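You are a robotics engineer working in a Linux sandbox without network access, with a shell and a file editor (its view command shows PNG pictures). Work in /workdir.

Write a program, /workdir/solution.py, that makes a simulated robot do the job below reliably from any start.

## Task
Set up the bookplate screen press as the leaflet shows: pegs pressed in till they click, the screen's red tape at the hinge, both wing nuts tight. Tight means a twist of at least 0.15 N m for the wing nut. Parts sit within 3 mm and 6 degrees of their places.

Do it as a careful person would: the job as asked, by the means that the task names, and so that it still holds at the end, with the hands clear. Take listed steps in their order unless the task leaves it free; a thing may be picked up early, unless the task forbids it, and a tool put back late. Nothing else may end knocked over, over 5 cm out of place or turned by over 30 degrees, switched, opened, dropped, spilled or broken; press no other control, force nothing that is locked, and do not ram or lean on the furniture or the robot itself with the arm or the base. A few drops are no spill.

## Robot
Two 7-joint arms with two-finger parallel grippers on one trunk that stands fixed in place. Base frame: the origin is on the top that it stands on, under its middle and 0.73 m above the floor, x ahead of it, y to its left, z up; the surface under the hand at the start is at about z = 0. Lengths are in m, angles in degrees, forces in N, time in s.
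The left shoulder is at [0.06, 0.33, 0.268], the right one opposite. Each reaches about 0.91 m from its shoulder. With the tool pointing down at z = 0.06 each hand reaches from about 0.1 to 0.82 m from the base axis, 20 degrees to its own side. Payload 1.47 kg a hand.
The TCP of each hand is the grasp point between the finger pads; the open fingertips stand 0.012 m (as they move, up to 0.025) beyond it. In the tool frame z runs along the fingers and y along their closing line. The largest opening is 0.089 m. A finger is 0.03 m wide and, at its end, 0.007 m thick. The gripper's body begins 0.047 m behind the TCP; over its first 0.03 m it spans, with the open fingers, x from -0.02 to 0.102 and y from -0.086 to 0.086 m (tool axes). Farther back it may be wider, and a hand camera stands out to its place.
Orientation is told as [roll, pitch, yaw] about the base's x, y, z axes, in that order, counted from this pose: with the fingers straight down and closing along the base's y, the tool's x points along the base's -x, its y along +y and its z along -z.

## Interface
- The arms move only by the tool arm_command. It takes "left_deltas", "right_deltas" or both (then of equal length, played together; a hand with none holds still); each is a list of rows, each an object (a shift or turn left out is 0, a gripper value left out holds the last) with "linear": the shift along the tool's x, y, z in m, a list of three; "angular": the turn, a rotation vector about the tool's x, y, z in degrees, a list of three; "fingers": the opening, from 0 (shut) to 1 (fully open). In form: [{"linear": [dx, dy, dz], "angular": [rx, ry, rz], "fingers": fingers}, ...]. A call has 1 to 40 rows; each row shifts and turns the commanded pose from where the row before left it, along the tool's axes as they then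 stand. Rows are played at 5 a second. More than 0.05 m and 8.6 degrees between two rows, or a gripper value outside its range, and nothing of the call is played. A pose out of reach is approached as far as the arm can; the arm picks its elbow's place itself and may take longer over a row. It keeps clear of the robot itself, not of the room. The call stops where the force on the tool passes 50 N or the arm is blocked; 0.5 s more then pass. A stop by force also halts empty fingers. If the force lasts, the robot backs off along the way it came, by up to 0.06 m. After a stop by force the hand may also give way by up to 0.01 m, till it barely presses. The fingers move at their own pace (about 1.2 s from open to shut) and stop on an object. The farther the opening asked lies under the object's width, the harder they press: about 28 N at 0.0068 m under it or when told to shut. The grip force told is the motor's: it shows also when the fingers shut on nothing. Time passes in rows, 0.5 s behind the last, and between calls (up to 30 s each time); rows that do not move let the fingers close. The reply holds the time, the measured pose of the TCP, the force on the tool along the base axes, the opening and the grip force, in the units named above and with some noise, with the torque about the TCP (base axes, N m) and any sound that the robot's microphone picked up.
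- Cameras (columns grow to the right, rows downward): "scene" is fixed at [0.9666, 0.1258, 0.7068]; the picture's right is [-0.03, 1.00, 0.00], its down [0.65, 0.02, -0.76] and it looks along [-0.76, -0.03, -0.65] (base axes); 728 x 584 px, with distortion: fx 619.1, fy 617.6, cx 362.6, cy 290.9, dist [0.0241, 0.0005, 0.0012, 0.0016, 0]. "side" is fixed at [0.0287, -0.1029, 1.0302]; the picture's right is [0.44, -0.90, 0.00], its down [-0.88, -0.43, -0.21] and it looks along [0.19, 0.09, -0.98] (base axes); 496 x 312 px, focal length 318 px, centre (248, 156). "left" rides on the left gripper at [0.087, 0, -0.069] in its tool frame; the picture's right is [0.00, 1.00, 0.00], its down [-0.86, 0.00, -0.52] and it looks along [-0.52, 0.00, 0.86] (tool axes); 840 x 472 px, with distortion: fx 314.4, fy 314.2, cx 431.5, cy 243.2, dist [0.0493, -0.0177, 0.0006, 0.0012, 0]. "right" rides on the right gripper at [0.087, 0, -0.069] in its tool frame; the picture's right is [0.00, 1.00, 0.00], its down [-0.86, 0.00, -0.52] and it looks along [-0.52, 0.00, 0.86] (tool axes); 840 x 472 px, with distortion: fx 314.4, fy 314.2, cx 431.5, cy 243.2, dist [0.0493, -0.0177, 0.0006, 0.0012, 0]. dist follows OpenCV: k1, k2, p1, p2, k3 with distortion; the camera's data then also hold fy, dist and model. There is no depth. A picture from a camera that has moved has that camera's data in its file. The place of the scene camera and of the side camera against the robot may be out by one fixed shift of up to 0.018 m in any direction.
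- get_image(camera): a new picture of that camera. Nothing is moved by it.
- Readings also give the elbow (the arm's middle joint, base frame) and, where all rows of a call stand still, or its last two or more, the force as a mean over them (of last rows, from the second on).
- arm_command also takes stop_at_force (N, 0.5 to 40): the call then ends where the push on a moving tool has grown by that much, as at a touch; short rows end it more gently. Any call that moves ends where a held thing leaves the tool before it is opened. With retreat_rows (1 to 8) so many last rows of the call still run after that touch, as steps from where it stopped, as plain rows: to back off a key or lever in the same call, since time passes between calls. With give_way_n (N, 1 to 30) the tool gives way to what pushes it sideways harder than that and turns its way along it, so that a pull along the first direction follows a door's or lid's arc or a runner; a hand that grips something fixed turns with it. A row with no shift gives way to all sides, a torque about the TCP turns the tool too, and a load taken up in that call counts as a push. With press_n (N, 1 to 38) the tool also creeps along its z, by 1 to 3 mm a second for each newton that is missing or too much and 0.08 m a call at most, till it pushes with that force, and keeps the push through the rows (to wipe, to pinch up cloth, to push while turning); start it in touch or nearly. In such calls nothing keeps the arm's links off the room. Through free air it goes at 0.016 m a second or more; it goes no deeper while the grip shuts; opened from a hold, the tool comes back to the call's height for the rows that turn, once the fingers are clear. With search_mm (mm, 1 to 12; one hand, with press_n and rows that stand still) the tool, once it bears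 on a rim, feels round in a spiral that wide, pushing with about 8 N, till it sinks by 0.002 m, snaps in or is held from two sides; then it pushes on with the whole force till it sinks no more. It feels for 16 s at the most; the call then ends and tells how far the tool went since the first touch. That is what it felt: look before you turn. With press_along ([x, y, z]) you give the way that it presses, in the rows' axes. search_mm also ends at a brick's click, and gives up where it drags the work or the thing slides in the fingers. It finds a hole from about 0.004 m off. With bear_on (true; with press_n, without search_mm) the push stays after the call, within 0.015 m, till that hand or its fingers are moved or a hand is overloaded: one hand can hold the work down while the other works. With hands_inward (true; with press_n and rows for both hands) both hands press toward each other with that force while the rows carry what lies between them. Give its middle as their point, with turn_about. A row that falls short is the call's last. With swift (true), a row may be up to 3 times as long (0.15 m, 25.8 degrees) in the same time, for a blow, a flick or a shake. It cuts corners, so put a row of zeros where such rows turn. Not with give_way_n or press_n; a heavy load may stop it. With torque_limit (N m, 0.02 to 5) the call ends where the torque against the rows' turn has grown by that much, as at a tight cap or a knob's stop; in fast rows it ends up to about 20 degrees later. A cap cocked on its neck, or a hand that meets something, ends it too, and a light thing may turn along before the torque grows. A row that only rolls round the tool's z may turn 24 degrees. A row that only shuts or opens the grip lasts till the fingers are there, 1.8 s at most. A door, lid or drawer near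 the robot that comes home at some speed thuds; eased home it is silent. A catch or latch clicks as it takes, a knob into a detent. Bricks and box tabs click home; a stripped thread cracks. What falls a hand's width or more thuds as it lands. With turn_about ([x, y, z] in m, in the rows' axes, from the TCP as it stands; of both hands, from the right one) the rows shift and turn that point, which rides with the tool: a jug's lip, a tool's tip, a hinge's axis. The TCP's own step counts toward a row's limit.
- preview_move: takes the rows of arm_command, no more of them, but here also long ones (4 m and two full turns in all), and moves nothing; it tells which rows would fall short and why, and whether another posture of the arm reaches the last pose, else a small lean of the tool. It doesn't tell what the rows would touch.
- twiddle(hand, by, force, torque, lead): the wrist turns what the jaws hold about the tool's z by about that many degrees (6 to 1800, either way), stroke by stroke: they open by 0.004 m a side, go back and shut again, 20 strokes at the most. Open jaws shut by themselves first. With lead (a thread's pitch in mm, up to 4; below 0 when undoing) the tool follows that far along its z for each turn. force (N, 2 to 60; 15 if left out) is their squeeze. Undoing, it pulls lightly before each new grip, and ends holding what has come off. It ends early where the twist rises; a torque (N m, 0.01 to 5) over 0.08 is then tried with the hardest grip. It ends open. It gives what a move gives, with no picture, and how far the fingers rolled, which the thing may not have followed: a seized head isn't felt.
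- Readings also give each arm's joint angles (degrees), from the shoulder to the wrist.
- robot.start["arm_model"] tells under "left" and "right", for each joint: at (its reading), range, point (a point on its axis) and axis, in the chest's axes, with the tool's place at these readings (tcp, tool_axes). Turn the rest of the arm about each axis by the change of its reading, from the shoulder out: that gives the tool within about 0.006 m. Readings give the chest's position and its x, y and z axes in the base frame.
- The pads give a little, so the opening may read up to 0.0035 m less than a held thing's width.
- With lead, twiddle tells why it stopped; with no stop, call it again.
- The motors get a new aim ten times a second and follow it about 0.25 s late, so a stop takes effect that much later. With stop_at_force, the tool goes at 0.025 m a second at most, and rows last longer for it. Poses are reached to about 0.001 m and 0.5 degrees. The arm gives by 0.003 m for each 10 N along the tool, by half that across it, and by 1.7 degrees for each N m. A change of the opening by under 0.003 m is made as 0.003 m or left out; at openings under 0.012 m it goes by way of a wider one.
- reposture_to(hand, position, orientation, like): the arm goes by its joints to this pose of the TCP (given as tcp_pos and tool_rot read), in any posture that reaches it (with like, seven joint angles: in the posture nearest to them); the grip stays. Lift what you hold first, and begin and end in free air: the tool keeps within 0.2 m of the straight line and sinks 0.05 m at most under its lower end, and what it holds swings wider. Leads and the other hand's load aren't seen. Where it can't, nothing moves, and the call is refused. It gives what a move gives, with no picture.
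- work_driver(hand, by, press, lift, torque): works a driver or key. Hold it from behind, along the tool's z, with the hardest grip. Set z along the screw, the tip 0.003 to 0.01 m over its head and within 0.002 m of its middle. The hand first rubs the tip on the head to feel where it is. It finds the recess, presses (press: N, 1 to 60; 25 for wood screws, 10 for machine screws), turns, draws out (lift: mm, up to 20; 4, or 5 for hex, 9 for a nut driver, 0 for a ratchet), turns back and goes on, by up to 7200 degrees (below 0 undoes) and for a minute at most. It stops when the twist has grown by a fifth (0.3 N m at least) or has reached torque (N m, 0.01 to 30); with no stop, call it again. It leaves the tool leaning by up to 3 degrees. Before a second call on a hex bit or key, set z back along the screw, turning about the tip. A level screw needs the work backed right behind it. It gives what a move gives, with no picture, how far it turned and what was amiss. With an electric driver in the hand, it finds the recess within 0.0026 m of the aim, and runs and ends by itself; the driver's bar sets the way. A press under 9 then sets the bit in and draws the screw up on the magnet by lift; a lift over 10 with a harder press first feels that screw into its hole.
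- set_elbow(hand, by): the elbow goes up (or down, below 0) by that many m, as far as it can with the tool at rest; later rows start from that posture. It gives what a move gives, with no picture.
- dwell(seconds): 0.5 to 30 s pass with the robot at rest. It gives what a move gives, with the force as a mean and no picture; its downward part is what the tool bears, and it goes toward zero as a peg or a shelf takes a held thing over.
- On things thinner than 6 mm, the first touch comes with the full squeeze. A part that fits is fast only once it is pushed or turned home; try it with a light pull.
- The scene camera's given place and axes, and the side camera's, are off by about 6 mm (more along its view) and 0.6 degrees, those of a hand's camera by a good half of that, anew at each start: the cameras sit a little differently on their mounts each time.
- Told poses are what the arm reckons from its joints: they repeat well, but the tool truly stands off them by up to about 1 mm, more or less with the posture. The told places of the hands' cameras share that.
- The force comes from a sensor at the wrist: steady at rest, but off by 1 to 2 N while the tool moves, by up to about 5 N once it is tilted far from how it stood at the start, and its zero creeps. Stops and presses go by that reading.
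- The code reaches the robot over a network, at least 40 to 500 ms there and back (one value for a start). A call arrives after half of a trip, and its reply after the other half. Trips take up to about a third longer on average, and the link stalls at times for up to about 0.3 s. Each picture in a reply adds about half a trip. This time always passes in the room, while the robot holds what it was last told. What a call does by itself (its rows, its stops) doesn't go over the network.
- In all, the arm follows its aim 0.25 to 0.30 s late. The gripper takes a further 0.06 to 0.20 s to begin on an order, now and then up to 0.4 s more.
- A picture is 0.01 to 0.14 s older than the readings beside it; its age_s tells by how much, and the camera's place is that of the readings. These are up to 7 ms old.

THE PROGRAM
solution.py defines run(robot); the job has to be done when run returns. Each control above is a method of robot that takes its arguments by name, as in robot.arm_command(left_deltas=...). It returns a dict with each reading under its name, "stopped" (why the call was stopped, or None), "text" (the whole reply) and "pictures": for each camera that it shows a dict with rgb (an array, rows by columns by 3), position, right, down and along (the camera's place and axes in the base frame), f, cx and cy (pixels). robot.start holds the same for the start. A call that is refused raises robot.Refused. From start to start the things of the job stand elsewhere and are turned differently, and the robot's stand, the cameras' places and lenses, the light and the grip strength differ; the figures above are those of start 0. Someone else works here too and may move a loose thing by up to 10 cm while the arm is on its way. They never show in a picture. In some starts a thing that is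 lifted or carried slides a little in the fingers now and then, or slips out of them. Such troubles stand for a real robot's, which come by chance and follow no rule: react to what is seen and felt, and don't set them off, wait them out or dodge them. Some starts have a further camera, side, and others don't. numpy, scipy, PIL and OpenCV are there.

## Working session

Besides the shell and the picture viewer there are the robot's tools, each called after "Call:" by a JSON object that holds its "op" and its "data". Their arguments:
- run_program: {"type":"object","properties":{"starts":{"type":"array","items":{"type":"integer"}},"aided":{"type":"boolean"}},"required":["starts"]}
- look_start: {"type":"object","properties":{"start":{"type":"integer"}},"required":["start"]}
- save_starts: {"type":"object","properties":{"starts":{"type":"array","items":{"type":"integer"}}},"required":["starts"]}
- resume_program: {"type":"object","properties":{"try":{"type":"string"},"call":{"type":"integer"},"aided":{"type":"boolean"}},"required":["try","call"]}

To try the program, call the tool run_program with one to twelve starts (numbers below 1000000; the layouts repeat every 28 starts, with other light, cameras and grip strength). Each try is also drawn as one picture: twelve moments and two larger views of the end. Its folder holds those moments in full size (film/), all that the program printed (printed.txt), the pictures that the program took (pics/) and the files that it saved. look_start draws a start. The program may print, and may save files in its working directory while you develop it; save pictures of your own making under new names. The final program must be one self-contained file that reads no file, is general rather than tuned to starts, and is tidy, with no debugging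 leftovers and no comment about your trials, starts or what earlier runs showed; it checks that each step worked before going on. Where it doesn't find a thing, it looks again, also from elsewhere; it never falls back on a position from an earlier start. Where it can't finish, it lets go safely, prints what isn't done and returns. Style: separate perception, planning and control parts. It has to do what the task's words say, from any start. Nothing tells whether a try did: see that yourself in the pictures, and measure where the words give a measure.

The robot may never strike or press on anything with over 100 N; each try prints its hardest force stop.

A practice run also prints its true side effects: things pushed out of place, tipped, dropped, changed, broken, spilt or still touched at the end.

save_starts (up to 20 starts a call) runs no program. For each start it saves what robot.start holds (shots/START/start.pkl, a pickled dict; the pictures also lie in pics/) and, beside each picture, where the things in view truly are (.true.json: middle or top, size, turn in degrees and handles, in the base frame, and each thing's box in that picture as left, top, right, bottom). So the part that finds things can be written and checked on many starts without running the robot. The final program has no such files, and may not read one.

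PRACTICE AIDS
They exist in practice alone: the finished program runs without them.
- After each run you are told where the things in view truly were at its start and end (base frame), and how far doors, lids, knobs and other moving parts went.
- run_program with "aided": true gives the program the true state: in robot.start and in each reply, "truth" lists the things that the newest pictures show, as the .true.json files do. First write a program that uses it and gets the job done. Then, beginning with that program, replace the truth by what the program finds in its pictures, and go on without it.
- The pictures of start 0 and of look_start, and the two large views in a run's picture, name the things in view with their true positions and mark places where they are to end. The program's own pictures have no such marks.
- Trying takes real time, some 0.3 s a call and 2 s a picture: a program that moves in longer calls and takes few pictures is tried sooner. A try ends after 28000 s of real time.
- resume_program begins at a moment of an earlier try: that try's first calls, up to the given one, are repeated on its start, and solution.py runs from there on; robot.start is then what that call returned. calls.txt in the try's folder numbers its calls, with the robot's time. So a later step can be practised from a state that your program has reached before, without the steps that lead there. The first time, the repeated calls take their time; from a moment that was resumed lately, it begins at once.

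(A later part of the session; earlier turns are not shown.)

```bash
cd /workdir && cat src/24_bench.py
```

```text
BOARD_CLARITY = 0.25


def locate_leaflet(views, board):
    """The leaflet's pose, from the border of its pale face against the table."""
    def contrast(poses, inner, outer):
        total = np.zeros(len(poses))
        points = np.array([transform(pose @ LEAFLET_LEAN, np.r_[inner, outer]) for pose in poses])
        for view in views:
            pale, free = (view.sample(mask, points).reshape(len(poses), 2, -1)
                          for mask in (view.paints["steel"], view.free))
            total += ((pale[:, 0] - pale[:, 1]) * free.min(1)).sum(1)
        return poses[total.argmax()]

    def lower_edge(z):
        return box([0], range(-120, 121, 10), [z])

    def side_edges(y):
        return box([0], (-y, y), range(5, 120, 6))

    half = LEAFLET_HALF_WIDTH / MM
    pose = contrast([board @ at(x) @ turn("z", yaw) for x in range(40, 110) for yaw in range(-5, 6)],
                    lower_edge(3), lower_edge(-2))
    return contrast([pose @ at(y=y) for y in range(-130, 131)],
                    side_edges(half - 3), side_edges(half + 3))


@dataclass(eq=False)
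class Thing:
    """A thing, where it was last seen, how clearly, in which views and on what level.

    A part on the press has a seat and is fast once it needs no more pressing or turning; its pose
    is in the board's frame. The visits count how often a camera was sent to make sure of it.
    """
    kind: Kind
    pose: np.ndarray
    score: float = 0.0
    views: list = ()
    floor: float = 0.0
    seat: np.ndarray = None
    fast: bool = False
    visits: int = 0

    @property
    def height(self):
        """How far it stands above its seat."""
        return self.pose[2, 3] - self.seat[2, 3]

    @property
    def middle(self):
        return transform(self.pose, self.kind.shape.middle)

    @property
    def sure(self):
        """Whether it showed too clearly to be something else."""
        return self.score > self.kind.clarity + 0.37

    @property
    def roll(self):
        """How far a wing nut on its side has rolled toward one wing."""
        lying = self.kind is NUT and slant(self.pose) > 60
        return float(np.degrees(np.arctan(self.pose[2, 0] / self.pose[2, 1]))) if lying else 0.0

    @property
    def level_pose(self):
        return self.pose @ turn("z", -self.roll)

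    @property
    def blocks(self):
        return self.kind.shape.blocks(self.pose)

    def overlaps(self, other):
        """Whether two things take the same room, so that one of them must be a mistake."""
        sizes = self.kind.shape.radius, other.kind.shape.radius
        alike = bool(self.kind.seats) == bool(other.kind.seats)
        return alike and max(sizes) < 2.5 * min(sizes) and (
            np.linalg.norm((self.middle - other.middle)[:2]) < 0.6 * max(sizes))


def fit_resting(kind, sight, views, span, others, floor=0.0, keep=4):
    """The best fit of a thing that rests or leans on a line of sight, given by two points."""
    guesses = []
    for rest in kind.rests:
        middle = transform(shift(z=floor) @ rest, kind.shape.middle)
        place = sight[0] + (sight[1] - sight[0]) * (middle - sight[0])[2] / (sight[1] - sight[0])[2]
        period = kind.period if slant(rest) < 1 else 360
        guesses += [shift(*place) @ turn("z", yaw) @ shift(*-middle) @ shift(z=floor) @ rest
                    for yaw in range(0, max(1, period - 9), 10)]
    middles = np.array([transform(pose, kind.shape.middle) for pose in guesses])
    depths = np.min([block.distance(middles) for block in others], axis=0)
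    guesses = [pose for pose, depth in zip(guesses, depths) if depth > min(0, depths.max() - MM)]
    fitter = Fitter(kind.shape, guesses[0], views, others, span)
    fit = fitter.search(guesses, kind.spreads, keep=keep)
    leaning = fitter.refine(fit.pose, (5, 5, 5, 10, 10, 10), reach=4 + kind.shape.radius / (15 * MM))
    return max(fit, replace(leaning, edge=leaning.edge - 0.12), key=lambda fit: fit.score)


def fit_closely(thing, sight, views, others):
    """The best fit near a known thing, with each of its rests tried by itself."""
    kind = thing.kind
    return max((fit_resting(replace(kind, rests=[rest]), sight, views,
                            0.4 * kind.shape.radius + 4 * MM, others, thing.floor, keep=2)
                for rest in kind.rests), key=lambda fit: fit.score)


def fit_load(views, load, height_known=False):
    """Where a held part is in the tool frame now; it may have slid or swung between the pads.

    The hand's own camera does not tell a shift along the line of sight, so the part is taken to
    have slid downward unless its height is known from a touch.
    """
    tool = views[0].tool
    pose, axes = tool @ load.pose, turn("z", heading(tool, 1) - 90)[:3, :3]
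    spreads = (2, 1, 0.2, 0.5, 3, 0.5) if height_known else (0.5, 1, 2, 0.5, 3, 0.5)
    fitter = Fitter(load.kind.shape, pose, [view.carried_to(tool) for view in views])
    fit = fitter.refine(pose, np.minimum(spreads, (2, 1, 2, 0.5, 0.7, 0.5)), axes)
    grip = rigid(axes, transform(tool, (0, 0, finger_reach(load.width) - 5 * MM)))
    slides = (np.outer(np.arange(-6, 7, 1.5), axes[:, 0]) if height_known
              else np.outer(np.arange(-10.5, 4, 1.5), UP))
    guesses = [shift(*slide * MM) @ grip @ turn("y", swing) @ invert(grip) @ pose
               for slide in slides for swing in range(-30, 31, 6)]

    def belief(fit):
        return fit.score - min(0.2, 0.015 * gap(fit.pose, pose)[1])

    slid = fitter.refine(max(map(fitter.judge, guesses), key=belief).pose, spreads, axes)
    return invert(tool) @ (slid if belief(slid) > belief(fit) + 0.05 else fit).pose


def fit_offered(views, kind, pose):
    """Where a part is that one hand holds out, from views of both hands."""
    fitter = Fitter(kind.shape, pose, views, span=6 * MM)
    fit = fitter.refine(pose, (1, 1, 1, 2, 2, 2), reach=4)
    found = fitter.search([pose], (3, 3, 3, 5, 5, 5), views[-1].pose[:3, :3])
    return (found if found.score > fit.score + 0.08 else fit).pose


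class Bench:
    """What is known of the press, of the things round it and of the room.

    Till the board is found, the leaflet and the wall cover all the places where they may stand.
    """
    SEARCH_ORDER = [SCREEN, PLATEN, JAW, YELLOW_PEG, BLACK_PEG, RACK, JAW_REST, SPACER, NUT,
                    SQUEEGEE]
    BROAD = BOARD, PLATEN.shape, SCREEN.shape, RACK.shape, JAW_REST.shape

    def __init__(self, free_to_y):
        self.board, self.loose, self.fitted, self.fallen = None, [], [], set()
        self.leaflet = leaflet_blocks(shift(0.46), 0.5)
        self.walls = [Block.around(shift(0.37, free_to_y), box((0, 600), (-400, 0), (0, 900)))]

    def set_board(self, board):
        """Lays out the room round the board, which stands at the same place in it at first."""
        self.board, self.table = board, board
        self.leaflet = leaflet_blocks(board @ at(55), 0.29)
        self.walls = [Block.around(board, box((-40, 600), (-1000, -600), (0, 900))),
                      Block.around(board, box((270, 600), (-900, 900), (0, 900)))]
        grid = transform(board, level_grid((-0.15, 0, 0), 0.6, 25 * MM)).reshape(-1, 3)
        self.grid = grid[self.inset(grid) > 0]
        self.seen = np.zeros(len(self.grid))

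    def inset(self, points):
        """How far some points lie inside the table's edge."""
        local = transform(invert(self.table), points)[:, :2]
        return np.minimum(local - TABLE_TOP.min(0)[:2], TABLE_TOP.max(0)[:2] - local).min(1)

    def fitted_blocks(self, but=None):
        return [block for part in self.fitted if part is not but
                for block in part.kind.shape.blocks(self.board @ part.pose)]

    def press_blocks(self, but=None):
        return [] if self.board is None else BOARD.blocks(self.board) + self.fitted_blocks(but)

    def loose_blocks(self, but=None):
        return [block for thing in self.loose if thing is not but for block in thing.blocks]

    def blocks(self, but=None):
        """Everything that stands on the table."""
        return MAST + self.leaflet + self.press_blocks(but) + self.loose_blocks(but)

    def bodies(self, broad):
        """Shapes and poses of the known things on which another may come to lie, or of the rest."""
        bodies = [(BOARD, self.board), *((thing.kind.shape, thing.pose) for thing in self.loose),
                  *((part.kind.shape, self.board @ part.pose) for part in self.fitted)]
        return [(shape, pose) for shape, pose in bodies if (shape in self.BROAD) == broad]

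    def body_blocks(self, broad):
        return [block for shape, pose in self.bodies(broad) for block in shape.blocks(pose)]

    def floors(self, points):
        """The height at which a small thing would lie over each of some points."""
        return np.max([block.top(points) for block in self.body_blocks(True)], axis=0)

    @property
    def spots(self):
        """Where a small thing would be over each point of the grid."""
        return self.grid + np.outer(self.floors(self.grid) + 8 * MM, UP)

    def known(self, kind):
        return [thing for thing in self.loose if thing.kind is kind]

    def part_in(self, seat):
        return next((part for part in self.fitted if part.seat is seat), None)

    def missing(self, kind):
        """How many things of a kind are neither on the press nor surely known to lie somewhere."""
        counted = self.fitted + [thing for thing in self.loose if thing.sure]
        return max(0, max(1, len(kind.seats)) - sum(thing.kind is kind for thing in counted))

    def doubt(self, place):
        """Marks the surroundings of a place as wanting a new look."""
        away = np.linalg.norm((self.grid - place)[:, :2], axis=1)
        self.seen = np.where(away < 0.16, np.minimum(self.seen, 6 * (away - 0.16)), self.seen)

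    def lose(self, kind, place):
        """Notes that a thing fell near a place; it may now lie on top of others."""
        self.fallen.add(kind)
        self.doubt(place)

    def next_to_see(self, reachable):
        """The middle of the patch that most wants a look; it then counts as tried."""
        spots = self.spots
        bare = np.min([block.distance(spots) for block in self.blocks() + self.walls], 0) > 0
        want = np.exp(-2 * self.seen) * bare * reachable(self.grid)
        near = np.linalg.norm(self.grid[:, None, :2] - self.grid[:, :2], axis=2) < 0.08
        best = ((near @ want) * np.sqrt(want)).argmax()
        self.seen += 0.3 * near[best]
        return spots[best]

    def measure_board(self, views, blocks=()):
        """The board's pose as the arm that took some close views reckons it there, or None."""
        fitter = Fitter(BOARD, self.board, views, [*self.fitted_blocks(), *self.loose_blocks(),
                                                   *blocks], span=25 * MM)
        spreads = (2, 2, 0.7, 0.15, 0.15, 0.7)
        fit = max((fitter.refine(self.board, spreads, reach=reach) for reach in (3, 8)),
                  key=lambda fit: fit.edge)
        if fit.edge < BOARD_CLARITY + 0.15:
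            moved = fitter.search([shift(*step) @ self.board @ turn("z", yaw) for yaw in (-6, 0, 6)
                                   for step in level_grid(np.zeros(3), 0.1, 0.05).reshape(-1, 3)],
                                  (5, 5, 0.7, 0.15, 0.15, 3))
            fit = max(fit, replace(moved, edge=moved.edge - 0.2), key=lambda fit: fit.edge)
        if fit.edge < BOARD_CLARITY:
            return None
        self.board = shift(*fit.pose[:2, 3]) @ turn("z", heading(fit.pose))
        return fit.pose

    def inspect(self, part, view):
        """Measures a part that was set into its seat; tells whether it is there."""
        kind, seat, board = part.kind, part.seat, self.measure_board([view])
        if board is None:
            return False
        fitter = Fitter(kind.shape, board @ seat, [view], self.blocks(but=part))
        turns = range(0, 180, 10) if kind is NUT else [0]
        guesses = [board @ seat @ shift(z=height) @ turn("z", yaw)
                   for height in np.arange(0, kind.play + MM, 1.5 * MM) for yaw in turns]
        best = sorted(map(fitter.judge, guesses), key=lambda fit: -fit.score)[:3]
        fit = max((fitter.refine(guess.pose, (0.5, 0.5, 1.5, 1, 1, 3), reach=2.5) for guess in best),
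                  key=lambda fit: fit.score)
        off = invert(board @ seat) @ fit.pose
        if (fit.edge < kind.clarity or not fit.convinces(kind, expected=True)
                or np.linalg.norm(off[:2, 3]) > 2.8 * MM):
            return False
        part.pose = seat @ off
        if part.fast:
            part.pose = shift(z=-part.height) @ part.pose
        return True

    def remeasure(self, thing, view):
        """Measures a thing anew in a close view; tells whether it is still there."""
        kind, others = thing.kind, self.blocks(but=thing)
        single = Fitter(kind.shape, thing.pose, [view], others)
        sight, views = (view.eye, thing.middle), [view, *thing.views]
        known = Fitter(kind.shape, thing.pose, views, others).refine(thing.pose, kind.spreads)
        found = fit_closely(thing, sight, views, others)
        joint = found if found.score > known.score + 0.04 else known
        fit = single.refine(joint.pose, np.minimum(kind.spreads, (2, 2, 0.5, 2, 2, 4)))
        alone = fit_closely(thing, sight, [view], others) if thing.views else found
        if alone.score > fit.score + 0.15:
            fit, views = alone, [view]
        if not fit.convinces(kind, expected=True):
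            self.forget(thing)
            return False
        agrees = np.linalg.norm(transform(fit.pose, kind.shape.middle) - thing.middle) < 4 * MM
        thing.pose, thing.views = fit.pose, views[:2]
        thing.score = max(fit.merit, agrees * thing.score)
        return True

    def forget(self, thing):
        self.loose.remove(thing)
        self.doubt(thing.middle)

    def review(self, view):
        """Checks the things that a view should show; then looks for missing ones."""
        for thing in list(self.loose):
            kind, distance = thing.kind, np.linalg.norm(view.eye - thing.middle)
            if view.shows(thing.middle[None])[0] and distance < 0.4:
                fitter = Fitter(kind.shape, thing.pose, [view], self.blocks(but=thing))
                fit = fitter.refine(thing.pose, kind.spreads, reach=5)
                if fit.share > 0.7 and fit.clarity < 0.75 * kind.clarity:
                    self.forget(thing)
                elif fit.share > 0.7 and distance < 0.26 and not thing.sure:
                    self.remeasure(thing, view)
        self.discover([view])

    def discover(self, views):
        """Looks in some views for all the things that are missing."""
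        for atop, by_colour, kind in itertools.product((False, True), (True, False),
                                                       self.SEARCH_ORDER):
            if self.missing(kind) and (kind in self.fallen or not atop):
                self._discover(kind, views, [seed for view in views
                                             for seed in self._seeds(kind, view, by_colour, atop)])
            unsure = [thing for thing in self.known(kind) if not thing.sure]
            for thing in sorted(unsure, key=lambda thing: -thing.score)[2 * self.missing(kind):]:
                self.loose.remove(thing)
        for view in views:
            closeness = np.minimum(1, (0.27 / np.linalg.norm(self.grid - view.eye, axis=1)) ** 2)
            self.seen += closeness * view.shows(self.spots, self.blocks() + view.robot)

    def _discover(self, kind, views, seeds):
        radius, blocks, found = kind.shape.radius, self.blocks(), []
        for _, misfit, place, floor, view in sorted(seeds, key=lambda seed: seed[0])[:12]:
            if all(np.linalg.norm((thing.middle - place)[:2]) > radius or thing.score < 1
                   for thing in found):
                witnesses = sorted((v for v in views if v is not view and v.shows(place[None])[0]),
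                                   key=lambda v: np.linalg.norm(v.eye - place))[:1]
                fit = fit_resting(kind, (view.eye, place), [view] + witnesses,
                                  (0.4 + misfit) * radius + 2 * MM, blocks, floor)
                thing = Thing(kind, fit.pose, fit.merit, [view] + witnesses, floor)
                if (fit.convinces(kind) and fit.merit > kind.clarity + 0.05
                        and self.inset([thing.middle]) > 6 * MM
                        and all(block.distance(thing.middle) > 6 * MM for block in view.robot)):
                    found.append(thing)
        for thing in sorted(found, key=lambda thing: -thing.score):
            rivals = [other for other in self.loose if other.overlaps(thing)]
            if self.missing(kind) and all(other.score < thing.score for other in rivals):
                self.loose = [other for other in self.loose if other not in rivals] + [thing]

    def _unexplained(self, kind, view, by_colour, atop):
        """The mask of a kind's colour, or of all edges, where no known thing explains them.

        It covers either the open table or the tops of the broad things.
        """
        def cover(blocks, grow):
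            return view.cover([block.corners for block in blocks], grow)

        mask = view.paints[kind.paint] if by_colour else np.linalg.norm(view.edges, axis=2) > 0.5
        mask = (np.uint8(mask) & np.uint8(view.free) & view.cover([transform(self.table, TABLE_TOP)])
                & (1 - cover(MAST + self.leaflet + view.robot + self.body_blocks(False), 3)))
        if not atop:
            stands = [thing for thing in self.loose if by_colour and kind.seats
                      and not thing.kind.seats]
            return mask & (1 - cover(self.press_blocks() + [
                block for thing in self.loose if thing not in stands for block in thing.blocks], 3))
        for shape, pose in () if by_colour else self.bodies(True):
            mask &= 1 - Sketch(view, shape, pose).strokes()
        return mask & cover(self.body_blocks(True), 3 + int(kind.shape.radius / MM))

    def _seeds(self, kind, view, by_colour, atop):
        """The unexplained patches of about the right size: rank, misfit, place and floor of each."""
        mask = cv2.morphologyEx(self._unexplained(kind, view, by_colour, atop), cv2.MORPH_CLOSE,
                                disc(3))
        radius = kind.shape.radius
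        height = transform(kind.rests[-1 if atop else 0], kind.shape.middle)[2]
        for contour in cv2.findContours(mask, cv2.RETR_LIST, cv2.CHAIN_APPROX_SIMPLE)[0]:
            if len(contour) > 3:
                rim = np.float32(view.ground(contour.astype(float), height)[:, :2])
                middle, sides, _ = cv2.minAreaRect(rim)
                size = np.hypot(*sides) / (2 * radius)
                if 0.4 < size < 1.9 + 0.4 * atop and min(sides) > 0.15 * radius:
                    place = np.r_[middle, height]
                    floor = self._floor_along(view.eye, place, radius) if atop else 0.0
                    nearer = floor / (view.eye[2] - height)
                    place, misfit = place + nearer * (view.eye - place), abs(size * (1 - nearer) - 1)
                    if (distance := np.linalg.norm(view.eye - place)) < 0.62:
                        yield distance + 0.2 * misfit, misfit, place, floor, view

    def _floor_along(self, eye, place, radius):
        """The level on which a thing lies that is seen from an eye as if at a place on the table."""
        levels = np.arange(60, -1, -2) * MM
        middles = place + np.outer(levels / (eye - place)[2], eye - place)
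        footprint = level_grid(np.zeros(3), 0.4 * radius, 0.4 * radius).reshape(-1, 1, 3)
        floors = self.floors((middles + footprint).reshape(-1, 3)).reshape(len(footprint), -1)
        floors = np.median(floors, axis=0)
        first = np.argmax(floors > levels - MM)
        return min(floors[first], levels[first] + 2 * MM)
```

```bash
cd /workdir && cat src/32_choice.py
```

```text
STAND_OFF = 45 * MM
LIFT = 16 * MM
HOVER = 10 * MM
HANDOVER_GAP = 9 * MM
DEAREST = 3.0


def raised(pose, height):
    return shift(z=height) @ pose


def backed(tool, distance):
    return tool @ shift(z=-distance)


def way_out(tool):
    """The poses through which a part is lifted: straight up, then back along the fingers."""
    return [raised(tool, LIFT), backed(raised(tool, LIFT), STAND_OFF - LIFT)]


def load_skin(load):
    """Points on a held part, in the tool frame."""
    shape = load.kind.shape
    return transform(load.pose, np.vstack([shape.corners, *shape.dabs.values()]))


def all_round(kind, choices):
    """Some grasps in each of the turns that leave a kind of thing looking the same."""
    return [replace(grasp, tips=twin @ grasp.tips) for grasp in choices for twin in kind.twins]


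def from_above(tool):
    """Whether the fingers point down well enough, and close level enough, to work on a table."""
    return tool[2, 2] < -0.45 and abs(tool[2, 1]) < 0.3


def nominal_load(kind, grasp):
    return Load(kind, invert(grasp.tool), grasp.width)


def seating_tools(load, seat):
    """The tool poses with which a held part sits in a seat."""
    return [seat @ twin @ invert(load.pose) for twin in load.kind.twins]


def nearest(poses, pose):
    """Of some poses, the one that is turned least from another."""
    return max(poses, key=lambda other: np.trace(other[:3, :3].T @ pose[:3, :3]))


@dataclass
class Plan:
    """A tool pose that was chosen for one arm.

    A pick also has its grasp, and tells whether the other hand is to take the thing over and
    whether there is room to draw it back along the fingers.
    """
    side: str
    tool: np.ndarray
    joints: np.ndarray
    opening: float
    cost: float
    grasp: Grasp = None
    passed_on: bool = False
    draws_back: bool = True


def cheapest_of(plans):
    return min(filter(None, plans), key=lambda plan: plan.cost, default=None)


class Planner:
    """Chooses tool poses for one arm: easy to reach and with room round the hand.

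    Poses near the shunned ones, which have failed before, count as dearer.
    """

    def __init__(self, side, kinematics, blocks, shunned=()):
        self.side, self.kinematics, self.shunned = side, kinematics, shunned
        self.for_links, self.for_load = Obstacles(blocks), Obstacles(blocks + kinematics.column())
        self.for_hand = Obstacles(self.for_load.blocks + kinematics.keep_out())
        self.mast = Obstacles(MAST)

    def crowding(self, way, joints, opening):
        """Zero where the arm has plenty of room along some poses, infinite where it has none.

        The joints are those of the first and the last pose.
        """
        fingers, body = hand_skin(opening)
        if any(self.for_hand.clearance(transform(pose, fingers), enough=2 * MM) < 0.8 * MM
               for pose in way):
            return np.inf
        links = self.kinematics.link_spheres(joints)
        room = min(self.for_links.clearance(links, Kinematics.LINK_RADIUS),
                   *[self.for_hand.clearance(transform(pose, body)) for pose in way])
        if room < 4 * MM:
            return np.inf
        beside = self.for_hand.clearance(transform(raised(way[0], 5 * MM), fingers), enough=7 * MM)
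        berth = min(self.mast.clearance(transform(way[0], body), enough=65 * MM) - 20 * MM,
                    self.mast.clearance(links, Kinematics.LINK_RADIUS))
        return (max(0, 1 - beside / (7 * MM)) + max(0, 1 - room / (25 * MM))
                + 0.7 * np.clip((45 * MM - berth) / (15 * MM), 0, 1))

    def cheapest(self, ways, openings, costs=0.0, limit=np.inf, allowed=lambda way: True,
                 choices=None):
        """The best of some ways, each a list of poses of which the first is the goal, or None.

        Of a way's openings the first is the best; the others are for lack of room. The choices
        are the grasps that belong to the ways.
        """
        if not len(ways):
            return None
        ways, openings = np.array(ways), np.minimum(MAX_OPENING, openings).round(3)
        openings = np.broadcast_to(openings, (len(ways), openings.shape[-1]))
        joints, reached = self.kinematics.solve(ways[:, 0])
        ends, also_reached = self.kinematics.solve(ways[:, -1], joints)
        strains = np.maximum(self.kinematics.strain(joints), self.kinematics.strain(ends))
        costs = np.where(reached & also_reached & (strains < 1), costs + 1.5 * strains, np.inf)
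        for failed in self.shunned:
            costs += [2 * close(way[0], failed, 20 * MM, 12) for way in ways]
        best = None
        for k in np.argsort(costs):
            if costs[k] >= limit:
                break
            for rank, opening in enumerate(openings[k] if allowed(ways[k]) else ()):
                cost = (costs[k] + 0.3 * rank ** 2
                        + self.crowding(ways[k], [joints[k], ends[k]], opening))
                if cost < limit:
                    limit = cost
                    best = Plan(self.side, ways[k, 0], joints[k], opening, cost, choices and choices[k])
                if cost < costs[k] + 0.4:
                    break
        return best

    def sight(self, target, distance, yaw, lean):
        """A pose from which the camera has a free view of a point, if possible the one asked."""
        def unhidden(way):
            eye = transform(way[0], CAMERA_SEAT)
            points = level_grid(target + (0, 0, 10 * MM), 12 * MM, 12 * MM).reshape(-1, 3)
            return not any(block.hides(points, eye).any() and block.distance(target) > 8 * MM
                           for block in self.for_load.blocks)

        swerves = list(itertools.product(range(-160, 181, 20), (0, -15, 15, 30)))
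        ways = [[sight_pose(target, distance, yaw + round_by, lean + lean_by)]
                for round_by, lean_by in swerves]
        return self.cheapest(ways, [MAX_OPENING], np.abs(swerves).sum(1) / 150, allowed=unhidden)

    def pick(self, thing, choices, limit=np.inf, near=None):
        """The best way to apply one of some grasps to a thing, if need be near a given tool pose."""
        def has_room(tool, stage):
            lifted = points + (way_out(tool)[stage] - tool)[:3, 3]
            return self.for_load.clearance(lifted, enough=4 * MM) > needed

        pose, points = thing.level_pose, load_skin(thing)
        beside = self.for_load.clearance(points + 4 * MM * UP, enough=4 * MM)
        needed = np.clip(beside - 0.7 * MM, -2 * MM, 3 * MM)
        choices = [grasp for grasp in choices if from_above(tool := pose @ grasp.tool)
                   and (near is None or close(tool, near, 12 * MM, 12))]
        ways = [[backed(tool, STAND_OFF * share) for share in (0, 0.4, 1)] + way_out(tool)
                for tool in (pose @ grasp.tool for grasp in choices)]
        openings = [grasp.width + grasp.slack + np.array([14, 7, 4]) * MM for grasp in choices]
        plan = self.cheapest(ways, openings, np.array([grasp.cost for grasp in choices]), limit,
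                             lambda way: has_room(way[0], 0), choices)
        return plan and replace(plan, draws_back=has_room(plan.tool, 1))

    def put(self, load, seat):
        """The best way to set a held part into a seat."""
        ways = [[raised(tool, (load.kind.rims[0] + HOVER) * share) for share in (0, 0.5, 1)]
                for tool in seating_tools(load, seat)]
        return self.cheapest(ways, load.width + np.array([8, 4]) * MM)

    def set_down(self, load, like, places, costs):
        """The best way to lay a held part on one of some places, the same way up as in a pose."""
        shape = load.kind.shape
        rest = shift(*-transform(like, shape.middle)[:2],
                     -transform(like, shape.corners)[:, 2].min()) @ like
        tool = rest @ invert(load.pose)
        lowest = transform(tool, np.vstack(finger_boxes(load.width))).min(0)[2]
        tools = [shift(*place) @ turn("z", yaw) @ raised(tool, max(MM, 1.5 * MM - lowest))
                 for place in places for yaw in range(0, 360, 30)]
        return self.cheapest([[tool, *way_out(tool)] for tool in tools],
                             load.width + np.array([14, 7]) * MM, np.repeat(costs, 12))

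    def screw(self, nut):
        """The tool pose halfway through a stroke of half a turn on a nut; the camera faces out."""
        away = nut[:3, 3] - self.kinematics.base
        tool = (shift(*nut[:3, 3]) @ turn("z", 180 + np.degrees(np.arctan2(away[1], away[0])))
                @ NUT_GRIP.tool)
        way = [tool @ turn("z", angle) for angle in (0, -45, 45, -90, 90)]
        return self.cheapest([way], [WING_ROOM])


def hands_fit(giver_opening, taker, taker_opening):
    """The room between two hands at a handover; taker is one tool's pose in the other's frame."""
    giver = Obstacles([Block.around(np.eye(4), corners)
                       for corners in finger_boxes(giver_opening) + HAND_BOXES])
    fingers, body = hand_skin(taker_opening)
    return min(min(giver.clearance(transform(backed(taker, back), fingers)),
                   giver.clearance(transform(backed(taker, back), body)) - 8 * MM)
               for back in (0, 15 * MM, STAND_OFF))


def plan_handover(giver, taker, load, seat):
    """Plans for two arms by which a held part passes to a grasp that can seat it, or None."""
    options = []
    for grasp in (grasp for grasp in load.kind.puts if slant(grasp.tips) < 20):
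        put = taker.put(nominal_load(load.kind, grasp), seat)
        for twin in load.kind.twins if put else ():
            other = load.pose @ twin @ grasp.tool
            if np.abs(other[:3, 1]).max() > 0.992:
                room = hands_fit(load.width + HANDOVER_GAP, other, grasp.width + HANDOVER_GAP)
                blind = other[2, 0] < -0.5
                if room > MM:
                    options.append((put.cost + grasp.cost + blind - min(room / (10 * MM), 0.5),
                                    other, grasp))
    best, least = None, np.inf
    for cost, other, grasp in sorted(options, key=lambda option: option[0])[:4]:
        give, take = meeting(giver, taker, load, other, grasp)
        if give and (total := cost + give.cost + take.cost) < least:
            best, least = (give, replace(take, grasp=grasp, cost=total)), total
    return best


def meeting(giver, taker, load, other, grasp):
    """Where two hands best meet, both slanting down, with the taker at a pose on the giver."""
    across = np.array([0, 0, 1]) - other[:3, 2]
    up = -np.array([0, 0, 1]) - other[:3, 2]
    up = up if np.linalg.norm(up) > 0.3 else np.array([1.0, 0, 0])
    axes = np.array([across, np.cross(up, across), np.cross(across, np.cross(up, across))])
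    frame = rigid((axes / np.linalg.norm(axes, axis=1, keepdims=True)).T,
                  transform(load.pose, load.kind.shape.middle))
    toward = 90 * np.sign(taker.kinematics.base[1])
    tools = np.array([shift(x, y, z) @ turn("z", toward + yaw) @ turn("x", roll) @ invert(frame)
                      for x in (0.2, 0.26, 0.32) for y in (-0.08, 0, 0.08) for z in (0.11, 0.15)
                      for yaw in (-50, -25, 0, 25, 50) for roll in (-25, 0, 25)])
    costs = tools[:, 2, 3]
    for planner, poses in ((giver, tools), (taker, tools @ other)):
        joints, reached = planner.kinematics.solve(poses)
        costs = costs + np.where(reached, planner.kinematics.strain(joints), np.inf)
    best, least = (None, None), 2.5
    for tool in tools[np.argsort(costs)[:40]]:
        plans = [planner.cheapest([[pose, backed(pose, 2 * STAND_OFF)]],
                                  [width + HANDOVER_GAP], limit=min(least, 1.5))
                 for planner, pose, width in ((giver, tool, load.width),
                                              (taker, tool @ other, grasp.width))]
        if all(plans) and (cost := sum(plan.cost for plan in plans)) < least:
            best, least = plans, cost
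        if least < 0.4:
            break
    return best


def plan_fetch(planners, thing, seat):
    """The pick with which a thing can be brought to a seat, by one hand if possible, or None."""
    kind, best, least = thing.kind, None, DEAREST
    for grasp in sorted(kind.puts, key=lambda grasp: grasp.cost):
        for planner in planners:
            pick = planner.pick(thing, all_round(kind, [grasp]), least)
            put = pick and planner.put(nominal_load(kind, grasp), seat)
            if put and pick.cost + put.cost < least:
                best, least = pick, pick.cost + put.cost
    if best:
        return best
    for grasp in kind.takes:
        for planner, other in (planners, planners[::-1]):
            pick = planner.pick(thing, all_round(kind, [grasp]), least)
            passing = pick and plan_handover(planner, other, nominal_load(kind, grasp), seat)
            if passing and pick.cost + passing[1].cost < least:
                best, least = replace(pick, passed_on=True), pick.cost + passing[1].cost
    return best


def loose_grasps(thing):
    """Grasps from all round that will do for moving a thing, though they may turn it a little."""
    corners = transform(thing.level_pose, thing.kind.shape.corners)
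    height = max(corners[:, 2].min() + 2.5 * MM, corners[:, 2].max() - 22 * MM)
    _, sides, along = cv2.minAreaRect(np.float32(corners[:, :2] / MM))
    along += 90 * (sides[1] > sides[0])
    end = np.clip(max(sides) / 2 - 8, 0, 18)
    leans = LEANS + (-37, 37, -45, 45, -60, 60)
    for skew in range(-90, 90, 15):
        base = shift(*thing.middle[:2], height) @ turn("z", along + skew)
        span = 2 * np.abs(transform(invert(base), corners)[:, 1]).max() / MM
        places = [(0, leans), (-10, [0]), (10, [0])] + [(-end, leans), (end, leans)] * (not skew)
        for offset, its_leans in places if span < MAX_OPENING / MM - 7 else ():
            yield from grasps(invert(thing.level_pose) @ base @ at(offset), min(sides), its_leans,
                              BOTH_WAYS, (span - min(sides)) / min(sides) + abs(offset) / 30,
                              span - min(sides))


def righting(thing):
    """The turn that tips a thing toward upright if none of its grasps suits the way it lies."""
    kind, pose = thing.kind, thing.level_pose
    if any(from_above(tool := pose @ grasp.tool) and slant(tool) < 40
           for grasp in all_round(kind, [*kind.puts, *kind.takes])):
        return np.eye(4)
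    axis = np.cross(pose[:3, 2], UP) if pose[2, 2] > -0.7 else pose[:3, 0] * (1, 1, 0)
    angle = min(np.arccos(pose[2, 2]), np.radians(75))
    return nudge(np.r_[0, 0, 0, angle * axis / np.linalg.norm(axis)])


def plan_shift(planners, thing):
    """The best pick with which a thing can be moved to another place on the table, or None."""
    tipped, choices = righting(thing) @ thing.level_pose, []
    for grasp in [*all_round(thing.kind, thing.kind.puts), *loose_grasps(thing)]:
        if from_above(tool := tipped @ grasp.tool):
            choices.append(replace(grasp, cost=grasp.cost + slant(tool) / 90))
    return cheapest_of(planner.pick(thing, choices) for planner in planners)


def free_places(planners, bench, kind, shun):
    """Roomy places on the table within easy reach of both arms, away from a point, with costs."""
    grid, blocks = bench.grid, bench.blocks() + bench.walls
    blocks += [block for planner in planners for block in planner.kinematics.column()]
    room = np.min([block.distance(grid + (0, 0, height)) for block in blocks
                   for height in (5 * MM, 90 * MM)], axis=0)
    room = np.minimum(room, bench.inset(grid)) - kind.shape.radius
    reaches = np.array([np.linalg.norm((grid - planner.kinematics.base)[:, :2], axis=1)
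                        for planner in planners])
    costs = (2 * np.maximum(0, 1 - room / (55 * MM)) + 10 * np.maximum(0, 0.27 - reaches.min(0))
             + 2 * np.maximum(0, reaches.max(0) - 0.6) + 3 * np.maximum(0, reaches.min(0) - 0.5))
    away = np.linalg.norm((grid - shun)[:, :2], axis=1) - kind.shape.radius
    fit = (room > 12 * MM) & (away > 40 * MM)
    order = np.flatnonzero(fit)[np.argsort(costs[fit])][:30]
    return grid[order], costs[order]


def probe_offsets(radius):
    """Small shifts round a middle, the middle first, with which to feel for a hole."""
    angles = np.radians([0, 180, 60, 240, 120, 300])
    return [np.zeros(2), *(radius * np.c_[np.cos(angles), np.sin(angles)])]
```

```bash
cd /workdir && cat src/00_head.py | head -60; cat dev/spy.py dev/rec.py; cat /tmp/route.txt /tmp/survey.txt
```

```text
"""Sets up the bookplate screen press in the order of its leaflet.

The file has five parts: geometry and dimensions, perception, planning, control and the job.
Lengths are in metres, angles in degrees, forces in newtons; a pose is a 4 x 4 matrix.
"""
import copy
import itertools
from dataclasses import dataclass, field, replace
from functools import cached_property, lru_cache, partial

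import cv2
import numpy as np
from scipy.optimize import least_squares
from scipy.spatial import ConvexHull
from scipy.spatial.transform import Rotation


class Trouble(Exception):
    """A step did not work out."""


# ======================================================================================
# Geometry
# ======================================================================================

MM = 0.001


def rigid(rotation=np.eye(3), position=(0, 0, 0)):
    pose = np.eye(4)
    pose[:3, :3], pose[:3, 3] = rotation, position
    return pose


def shift(x=0.0, y=0.0, z=0.0):
    return rigid(position=(x, y, z))


def turn(axis, degrees):
    i, j = {"x": (1, 2), "y": (2, 0), "z": (0, 1)}[axis]
    cos, sin = np.cos(np.radians(degrees)), np.sin(np.radians(degrees))
    pose = np.eye(4)
    pose[i, i], pose[i, j], pose[j, i], pose[j, j] = cos, -sin, sin, cos
    return pose


def nudge(step):
    """The pose of a shift (step[:3]) and a rotation vector in radians (step[3:])."""
    return rigid(cv2.Rodrigues(np.array(step[3:], float))[0], step[:3])


def invert(pose):
    return rigid(pose[:3, :3].T, -pose[:3, :3].T @ pose[:3, 3])


def transform(pose, points):
    return np.asarray(points, float) @ pose[:3, :3].T + pose[:3, 3]


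def difference(a, b):
KINDS={k.name:k for k in STEPS+[RACK,JAW_REST]}
class Pk(pickle.Pickler):
    def persistent_id(s,o): return ('K',o.name) if isinstance(o,Kind) else None
class Up(pickle.Unpickler):
    def persistent_load(s,p): return KINDS[p[1]]
    def find_class(s,m,n): return globals()[n] if n in('Thing','Block','Camera','Load') else super().find_class(m,n)
def plain(o): return {k:v for k,v in o.__dict__.items()}
def dump_state(job,robot,k):
    b=job.bench; B=lambda L:[(x.pose,x.half,x.radius) for x in L]; T=lambda L:[(t.kind.name,t.pose,t.score,t.floor) for t in L]
    st=dict(k=k,t=robot.last['t'],n=robot.n,board=b.board,table=b.table,leaflet=B(b.leaflet),seen=b.seen,loose=T(b.loose),fitted=T(b.fitted),
            hands={s:(h.camera.mount,h.camera.white,h.aim) for s,h in job.rig.hands.items()},start={a:robot.start[a] for a in('arm_model','chest axes','chest position')})
    pickle.dump(st,open(f'state{k}.pkl','wb'))
def load_state(job,st):
    b=job.bench; b.set_board(st['table']); b.board=st['board']; b.leaflet=[Block(*x) for x in st['leaflet']]; b.seen=st['seen']
    b.loose[:]=[Thing(KINDS[n],p,s,(),f) for n,p,s,f in st['loose']]; b.fitted[:]=[Thing(KINDS[n],p,s,(),f,min(KINDS[n].seats,key=lambda S:gap(S,p)[0]),True) for n,p,s,f in st['fitted']]
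    for s,h in job.rig.hands.items(): h.camera.mount,h.camera.white,h.aim=st['hands'][s]
def pz(T): return f"{T[:3,3]*1e3} h{heading(T):.1f} s{slant(T):.1f}"
def dz(a,b): l,r=difference(a,b); return f"{l*1e3}{r}"
def spy(robot):
    G=globals()
    def wrap(owner,name,post=None,pre=None):
        f=G[name] if owner is None else getattr(owner,name)
        def g(*a,**k):
            x=pre(*a,**k) if pre else None; t=time.process_time(); r=f(*a,**k)
            if post: robot.note(name,post(r,x,*a,**k),f'cpu{time.process_time()-t:.1f}')
            return r
        if owner is None: G[name]=g
        else: setattr(owner,name,g)
    def tr(kind,P):
        key={'jaw':'clamp','wing nut':'wing','yellow peg':'yellow','black peg':'black'}.get(kind.name,kind.name)
        c=[t for t in robot.truth or [] if key in t['name']]
        if not c: return ''
        t=min(c,key=lambda t:np.linalg.norm(np.array(t['centre'])-P)); return f"TRUE d{(P-t['centre'])*1e3} y{t.get('yaw')} t{t.get('tilt')}"
    wrap(None,'fit_load',lambda r,x,v,l,*a:f"{l.kind.name} v{len(v)} {a} {dz(l.pose,r)} {tr(l.kind,transform(v[-1].tool@r,l.kind.shape.middle))}")
    wrap(None,'fit_offered',lambda r,x,v,k,p:f"{dz(p,r)} {tr(k,transform(r,k.shape.middle))}")
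    wrap(Bench,'measure_board',lambda r,x,b,*a,**k:'NONE' if r is None else f"{dz(x,r)} {pz(r)} e{Fitter(BOARD,r,a[0],b.fitted_blocks()+b.loose_blocks()+list(a[1] if len(a)>1 else [])).judge(r).edge:.2f}",lambda b,*a,**k:b.board)
    wrap(Bench,'remeasure',lambda r,x,b,t,v:f"{t.kind.name} {r} {dz(x[0],t.pose)} sc{x[1]:.2f}>{t.score:.2f} {'roll%.0f'%t.roll if t.roll else ''} {tr(t.kind,t.middle)}",lambda b,t,v:(t.pose,t.score))
    wrap(Bench,'inspect',lambda r,x,b,p,v:f"{p.kind.name} {r} {dz(p.seat,p.pose)} {tr(p.kind,transform(b.board,p.middle))}")
    wrap(Hand,'wrench',lambda r,x,h,*a:f"{r} in {robot.n-x} calls, left {h.twist:.2f}",lambda *a:robot.n)
    def routed(r,x,R):
        if r is None: pickle.dump((R.ends,R.points,[(b.pose,b.half,b.radius) for b in R.for_links.blocks],R.kinematics.base),open(f'noway{robot.n}.pkl','wb'))
        return f"{r and len(r)} {R.end_rooms*1e3} {R.ends[1].round()}"
    wrap(Router,'route',routed)
    wrap(Bench,'forget',lambda r,x,b,t:f"{t.kind.name} {t.middle*1e3}")
    wrap(Bench,'discover',lambda r,x,b,v:' '.join(f"{t.kind.name}{(t.middle*1e3).round()}{t.score:.2f}" for t in b.loose if t not in x)+' missing:'+','.join(k.name for k in STEPS if b.missing(k)),lambda b,v:list(b.loose))
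    wrap(Handler,'pick_up',None,lambda s,t,p:robot.note('PICK',t.kind.name,t.middle*1e3,p.side,f'cost{p.cost:.1f} slant{slant(p.tool):.0f} open{p.opening*1e3:.0f}'))
    wrap(Handler,'hand_over',None,lambda *a:robot.note('HANDOVER'))
    wrap(Handler,'lay_down',None,lambda *a:robot.note('LAYDOWN'))
    wrap(Hand,'lower',lambda r,x,h,g,l,*a,**k:f"limit{l} above{r*1e3:.1f} off{(h.pose-g)[:2,3]*1e3} F{h.force} click{int(h.clicked)}")
    if 'more_spies' in G: more_spies(robot,wrap,tr)
def run(robot):
    robot=Rec(robot); st=None; t0=time.time()
    if RESUME:
        st=pickle.load(open(RESUME,'rb')); robot.start={**robot.start,**st['start']}; robot.n=st['n']
    spy(robot); job=Job(robot); P=print
    globals()['print']=lambda *a:(P(*a),robot.note('PRINT',*a))
    try:
        if st: load_state(job,st)
        for k,(name,action) in enumerate(job.steps()):
            if st and k<=st['k']: continue
            if k>LAST: break
            robot.tag=name; robot.note('STEP',k,name)
            if not job.attempt(name,action): P('GAVE UP',name); break
            dump_state(job,robot,k); robot.note('STATE',k,'call',robot.n)
        job.finish()
    except BaseException: P(traceback.format_exc()[-700:])
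    finally: robot.save(); P(f'real {time.time()-t0:.0f}s cpu {time.process_time():.0f}s')

# ---------------- dev only
import pickle, time, traceback, os
np.set_printoptions(precision=1,suppress=True,linewidth=200)
class Rec:
    def __init__(s,robot): s.r=robot; s.start=robot.start; s.Refused=robot.Refused; s.log=[]; s.last=robot.start; s.n=0; s.tag=''; s.calls=[]; s.truth=None
    def __getattr__(s,name):
        def call(**k):
            s.n+=1; r=getattr(s.r,name)(**k)
            if name=='get_image':
                h=k['camera']; p=dict(r['pictures'][h]); p['png']=cv2.imencode('.png',p.pop('rgb'))[1]
                p.update(tag=s.tag,n=s.n,hand=h,read={a:v for a,v in s.last.items() if a not in('pictures','text','truth','arm_model')},truth=r.get('truth')); s.log.append(p); s.truth=r.get('truth')
                s.calls.append(f"{s.n} PIC {h[0]} #{len(s.log)-1}")
            elif name!='preview_move':
                s.last=r
                h=k.get('hand') or ('left' if 'left_deltas' in k else 'right' if 'right_deltas' in k else None) or getattr(s,'h','left'); s.h=h
                ex={a:(v[-70:] if isinstance(v,str) else v) for a,v in r.items() if not (a.startswith('left_') or a.startswith('right_') or a.startswith('stopped in') or a in('text','truth','pictures','chest position','chest axes','t','stops so far') or 'joints allow' in a or 'mean' in a or name=='set_elbow') and v is not None}
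                opt={a:v for a,v in k.items() if 'deltas' not in a and a not in('hand','position','orientation','like','seconds','by')}
                s.calls.append(f"{s.n} {r['t']} {name[:5]} {h[0]} {len(k.get(h+'_deltas',[]))} {opt} p{np.array(r[h+'_tcp_pos'])*1e3} r{r[h+'_tool_rot']} F{r[h+'_force']} M{r[h+'_moment']} {'like%s'%np.round(k['like']).astype(int) if 'like' in k else ''} w{r[h+'_grip_width']*1e3:.1f}/{r[h+'_finger_force']} q{np.round(r[h+'_joint angles']).astype(int)} {ex}")
            else: s.calls.append(f"{s.n} preview {r['text'][:150]}")
            return r
        return call
    def note(s,*a): s.calls.append('# '+' '.join(map(str,a)))
    def save(s): [pickle.dump(s.log[k:k+50],open(f'log{k//50:02d}.pkl','wb')) for k in range(0,len(s.log),50)]; open('trace.txt','w').write('\n'.join(s.calls)+'\n')
```

```bash
sleep 420; cat /tmp/route.txt /tmp/survey.txt
```

```text
23 S:black peg2.8 S:wing nut1.5 n32 segs2.2 hops3.6 max5 cpu1/16s
1 S:jaw3.1 n35 segs2.2 hops3.6 max6 cpu1/18s
7 S:jaw2.1 n33 segs2.3 hops3.7 max6 cpu1/15s
14 !!jaw [157.  285.    5.3] n29 segs2.1 hops3.4 max5 cpu1/13s
27 S:black peg1.7 S:jaw3.2 S:jaw2.9 n37 segs2.5 hops3.7 max7 cpu2/22s
0 S:yellow peg1.2 S:jaw1.2 n35 segs2.1 hops3.5 max5 cpu1/12s
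2 S:black peg1.4 S:jaw2.2 n36 segs2.2 hops3.6 max6 cpu1/17s
3 S:black peg1.8 n34 segs2.4 hops3.6 max6 cpu2/18s
4 S:wing nut0.8 S:squeegee1.2 n36 segs2.0 hops3.2 max6 cpu1/15s
5  n31 segs2.2 hops3.6 max6 cpu1/17s
6  n29 segs2.1 hops3.3 max5 cpu1/10s
8 S:yellow peg0.5 n34 segs2.4 hops3.5 max5 cpu2/16s
9 S:wing nut2.6 n34 segs2.1 hops3.3 max5 cpu1/14s
10 S:jaw1.5 S:jaw2.5 n37 segs2.3 hops3.6 max5 cpu1/22s
11 S:platen2.4 n32 segs2.2 hops3.6 max6 cpu1/11s
12 S:wing nut0.7 S:wing nut1.6 n35 segs2.2 hops3.5 max5 cpu1/15s
13 S:black peg2.7 S:platen2.3 !!spacer [ 528.  -147.     4.5] n35 segs2.2 hops3.5 max7 cpu1/18s
15 S:black peg0.9 S:platen2.1 n36 segs2.2 hops3.3 max5 cpu1/15s
16 S:jaw2.0 S:jaw0.9 n34 segs2.2 hops3.7 max6 cpu1/16s
17 S:jaw2.4 n32 segs2.1 hops3.4 max5 cpu1/11s
18 S:black peg1.5 n34 segs2.1 hops3.4 max5 cpu1/14s
19 S:black peg2.5 n34 segs2.3 hops3.4 max5 cpu1/17s
20  n31 segs2.0 hops3.2 max6 cpu1/11s
21 S:wing nut0.5 n33 segs2.1 hops3.0 max5 cpu1/14s
22 S:black peg1.1 n34 segs2.2 hops3.5 max5 cpu1/17s
24 S:black peg1.7 [seat screen r 3 3s rooms[15.  10.3]] n28 segs2.0 hops3.1 max5 cpu3/15s
25  n33 segs2.1 hops3.4 max6 cpu1/18s
runs/030_start148 17 
 was: scn 1.24, pln 1.37, jaw 1.20, jaw 1.19, yeg 1.16, yeg 1.13, yeg 1.08, blg 1.08, blg 0.98, pek 1.08, jat 1.31, spr 1.36, spr 1.25, wit 1.12, wit 0.97, sqe 1.09 MISSING []
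 now: 7 scn 1.24, pln 1.37, jaw 1.20, jaw 1.19, yeg 1.16, yeg 1.13, yeg 1.08, blg 1.08, blg 0.92, pek 1.08, jat 1.31, spr 1.35, spr 1.25, wit 1.12, wit 0.95, sqe 1.09 MISSING [] 15s
runs/030_start153 20 
 was: scn 1.26, pln 1.38, jaw 1.27, jaw 1.23, yeg 1.18, yeg 1.14, yeg 1.08, blg 1.06, blg 0.99, pek 1.10, jat 1.26, spr 1.34, wit 1.09, wit 1.00, sqe 1.30 MISSING [('spacer', 1)]
 now: 7 scn 1.26, pln 1.38, jaw 1.27, jaw 1.23, yeg 1.18, yeg 1.14, yeg 1.08, blg 0.99, blg 0.96, pek 1.10, jat 1.26, spr 1.34, wit 1.07, wit 1.00, sqe 1.30 MISSING [('spacer', 1)] 19s
runs/030_start154 17 
 was: scn 1.27, pln 1.41, jaw 1.34, jaw 1.25, yeg 1.15, yeg 1.12, yeg 1.10, blg 1.13, blg 0.99, pek 1.26, jat 1.27, spr 1.38, spr 1.37, wit 1.06, wit 0.95, sqe 1.17 MISSING []
 now: 7 scn 1.27, pln 1.41, jaw 1.34, jaw 1.25, yeg 1.15, yeg 1.12, yeg 1.10, blg 1.12, blg 0.84, pek 1.26, jat 1.27, spr 1.36, spr 1.36, wit 1.04, wit 0.91, sqe 1.17 MISSING [('black peg', 1)] 15s
runs/030_start155 17 
 was: scn 1.27, pln 1.35, jaw 1.30, jaw 1.22, yeg 1.22, yeg 1.17, yeg 1.13, blg 1.14, blg 1.09, pek 1.19, jat 1.36, spr 1.32, spr 1.31, wit 0.98, wit 0.91, sqe 1.18 MISSING []
 now: 7 scn 1.27, pln 1.36, jaw 1.30, jaw 1.22, yeg 1.22, yeg 1.17, yeg 1.13, blg 1.05, blg 1.05, pek 1.19, jat 1.36, spr 1.32, spr 1.31, wit 0.97, wit 0.90, sqe 1.18 MISSING [] 16s
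runs/030_start156 17 
 was: scn 1.27, pln 1.39, jaw 1.18, jaw 1.17, yeg 1.23, yeg 1.22, yeg 1.19, blg 1.21, blg 1.16, pek 1.17, jat 1.29, spr 1.39, spr 1.18, wit 0.97, wit 0.83, sqe 1.04 MISSING []
 now: 4 scn 1.27, pln 1.39, jaw 1.18, jaw 1.17, jat 1.29, spr 1.18, wit 0.85, sqe 1.04 MISSING [('yellow peg', 3), ('black peg', 2), ('peg rack', 1), ('spacer', 1), ('wing nut', 1)] 25s
runs/030_start157 17 
 was: scn 1.25, pln 1.38, jaw 1.19, jaw 1.14, yeg 1.21, yeg 1.09, yeg 1.08, blg 1.08, blg 1.05, pek 1.17, jat 1.34, spr 1.42, spr 1.39, wit 0.87, wit 0.85, sqe 1.02 MISSING []
 now: 7 scn 1.25, pln 1.38, jaw 1.19, jaw 1.14, yeg 1.21, yeg 1.09, yeg 1.05, blg 1.08, blg 1.05, pek 1.17, jat 1.34, spr 1.42, spr 1.38, wit 0.80, wit 0.77, sqe 1.02 MISSING [('wing nut', 1)] 19s
runs/030_start158 17 
 was: scn 1.29, pln 1.38, jaw 1.28, jaw 1.22, yeg 1.16, yeg 1.16, yeg 1.15, blg 1.16, blg 1.01, pek 1.20, jat 1.26, spr 1.37, spr 1.31, wit 1.02, wit 0.95, sqe 1.03 MISSING []
 now: 7 scn 1.29, pln 1.38, jaw 1.28, jaw 1.22, yeg 1.16, yeg 1.16, yeg 1.15, blg 1.10, blg 0.83, pek 1.20, jat 1.26, spr 1.36, spr 1.31, wit 1.01, wit 0.93, sqe 1.03 MISSING [('black peg', 1)] 18s
runs/030_start159 17 
 was: scn 1.25, pln 1.33, jaw 1.26, jaw 1.25, yeg 1.14, yeg 1.10, yeg 1.05, blg 0.97, blg 0.88, pek 1.10, jat 1.33, spr 1.35, spr 1.28, wit 0.96, wit 0.92, sqe 1.06 MISSING []
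 now: 7 scn 1.25, pln 1.33, jaw 1.26, jaw 1.25, yeg 1.14, yeg 1.10, yeg 1.05, blg 0.96, blg 0.83, pek 1.10, jat 1.33, spr 1.35, spr 1.28, wit 0.95, wit 0.89, sqe 1.06 MISSING [('black peg', 1)] 18s
runs/030_start160 17 
 was: scn 1.27, pln 1.39, jaw 1.17, jaw 1.17, yeg 1.17, yeg 1.16, yeg 1.13, blg 1.14, blg 1.10, pek 1.14, jat 1.20, spr 1.34, spr 1.32, wit 1.08, wit 0.97, sqe 1.17 MISSING []
 now: 7 scn 1.27, pln 1.39, jaw 1.17, jaw 1.17, yeg 1.17, yeg 1.16, yeg 1.12, blg 1.14, blg 1.10, pek 1.14, jat 1.20, spr 1.34, spr 1.32, wit 1.07, wit 0.96, sqe 1.17 MISSING [] 16s
runs/030_start161 17 
 was: scn 1.30, pln 1.42, jaw 1.26, jaw 1.25, yeg 1.23, yeg 1.20, yeg 1.06, blg 1.15, blg 1.14, pek 1.22, jat 1.24, spr 1.36, spr 1.35, wit 0.98, wit 0.83, sqe 1.17 MISSING []
 now: 7 scn 1.30, pln 1.42, jaw 1.26, jaw 1.25, yeg 1.23, yeg 1.20, yeg 1.06, blg 1.15, blg 1.14, pek 1.22, jat 1.24, spr 1.36, spr 1.35, wit 0.98, wit 0.83, sqe 1.17 MISSING [] 17s
runs/030_start163 17 
 was: scn 1.28, pln 1.39, jaw 1.26, jaw 1.23, yeg 1.21, yeg 1.16, yeg 1.15, blg 1.11, blg 0.96, pek 1.28, jat 1.38, spr 1.36, spr 1.35, wit 1.02, wit 0.80, sqe 1.20 MISSING []
 now: 7 scn 1.27, pln 1.39, jaw 1.26, jaw 1.23, yeg 1.21, yeg 1.16, yeg 1.15, blg 1.11, blg 0.95, pek 1.28, jat 1.38, spr 1.36, spr 1.35, wit 1.02, wit 0.76, sqe 1.22 MISSING [('wing nut', 1)] 22s
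runs/030_start167 17 
 was: scn 1.25, pln 1.37, jaw 1.21, jaw 1.18, yeg 1.19, yeg 1.17, yeg 1.16, blg 1.13, blg 0.96 ERR5 t90/90 [ 83. -39.  13.], pek 1.11, jat 1.33, spr 1.37, spr 1.29, wit 1.01, wit 0.89, sqe 1.19 MISSING []
 now: 7 scn 1.25, pln 1.37, jaw 1.21, jaw 1.18, yeg 1.19, yeg 1.17, yeg 1.16, blg 1.09, blg 0.92 ERR5 t90/90 [ 83. -39.  13.], pek 1.11, jat 1.33, spr 1.37, spr 1.29, wit 1.01, wit 0.88, sqe 1.19 MISSING [] 17s
```

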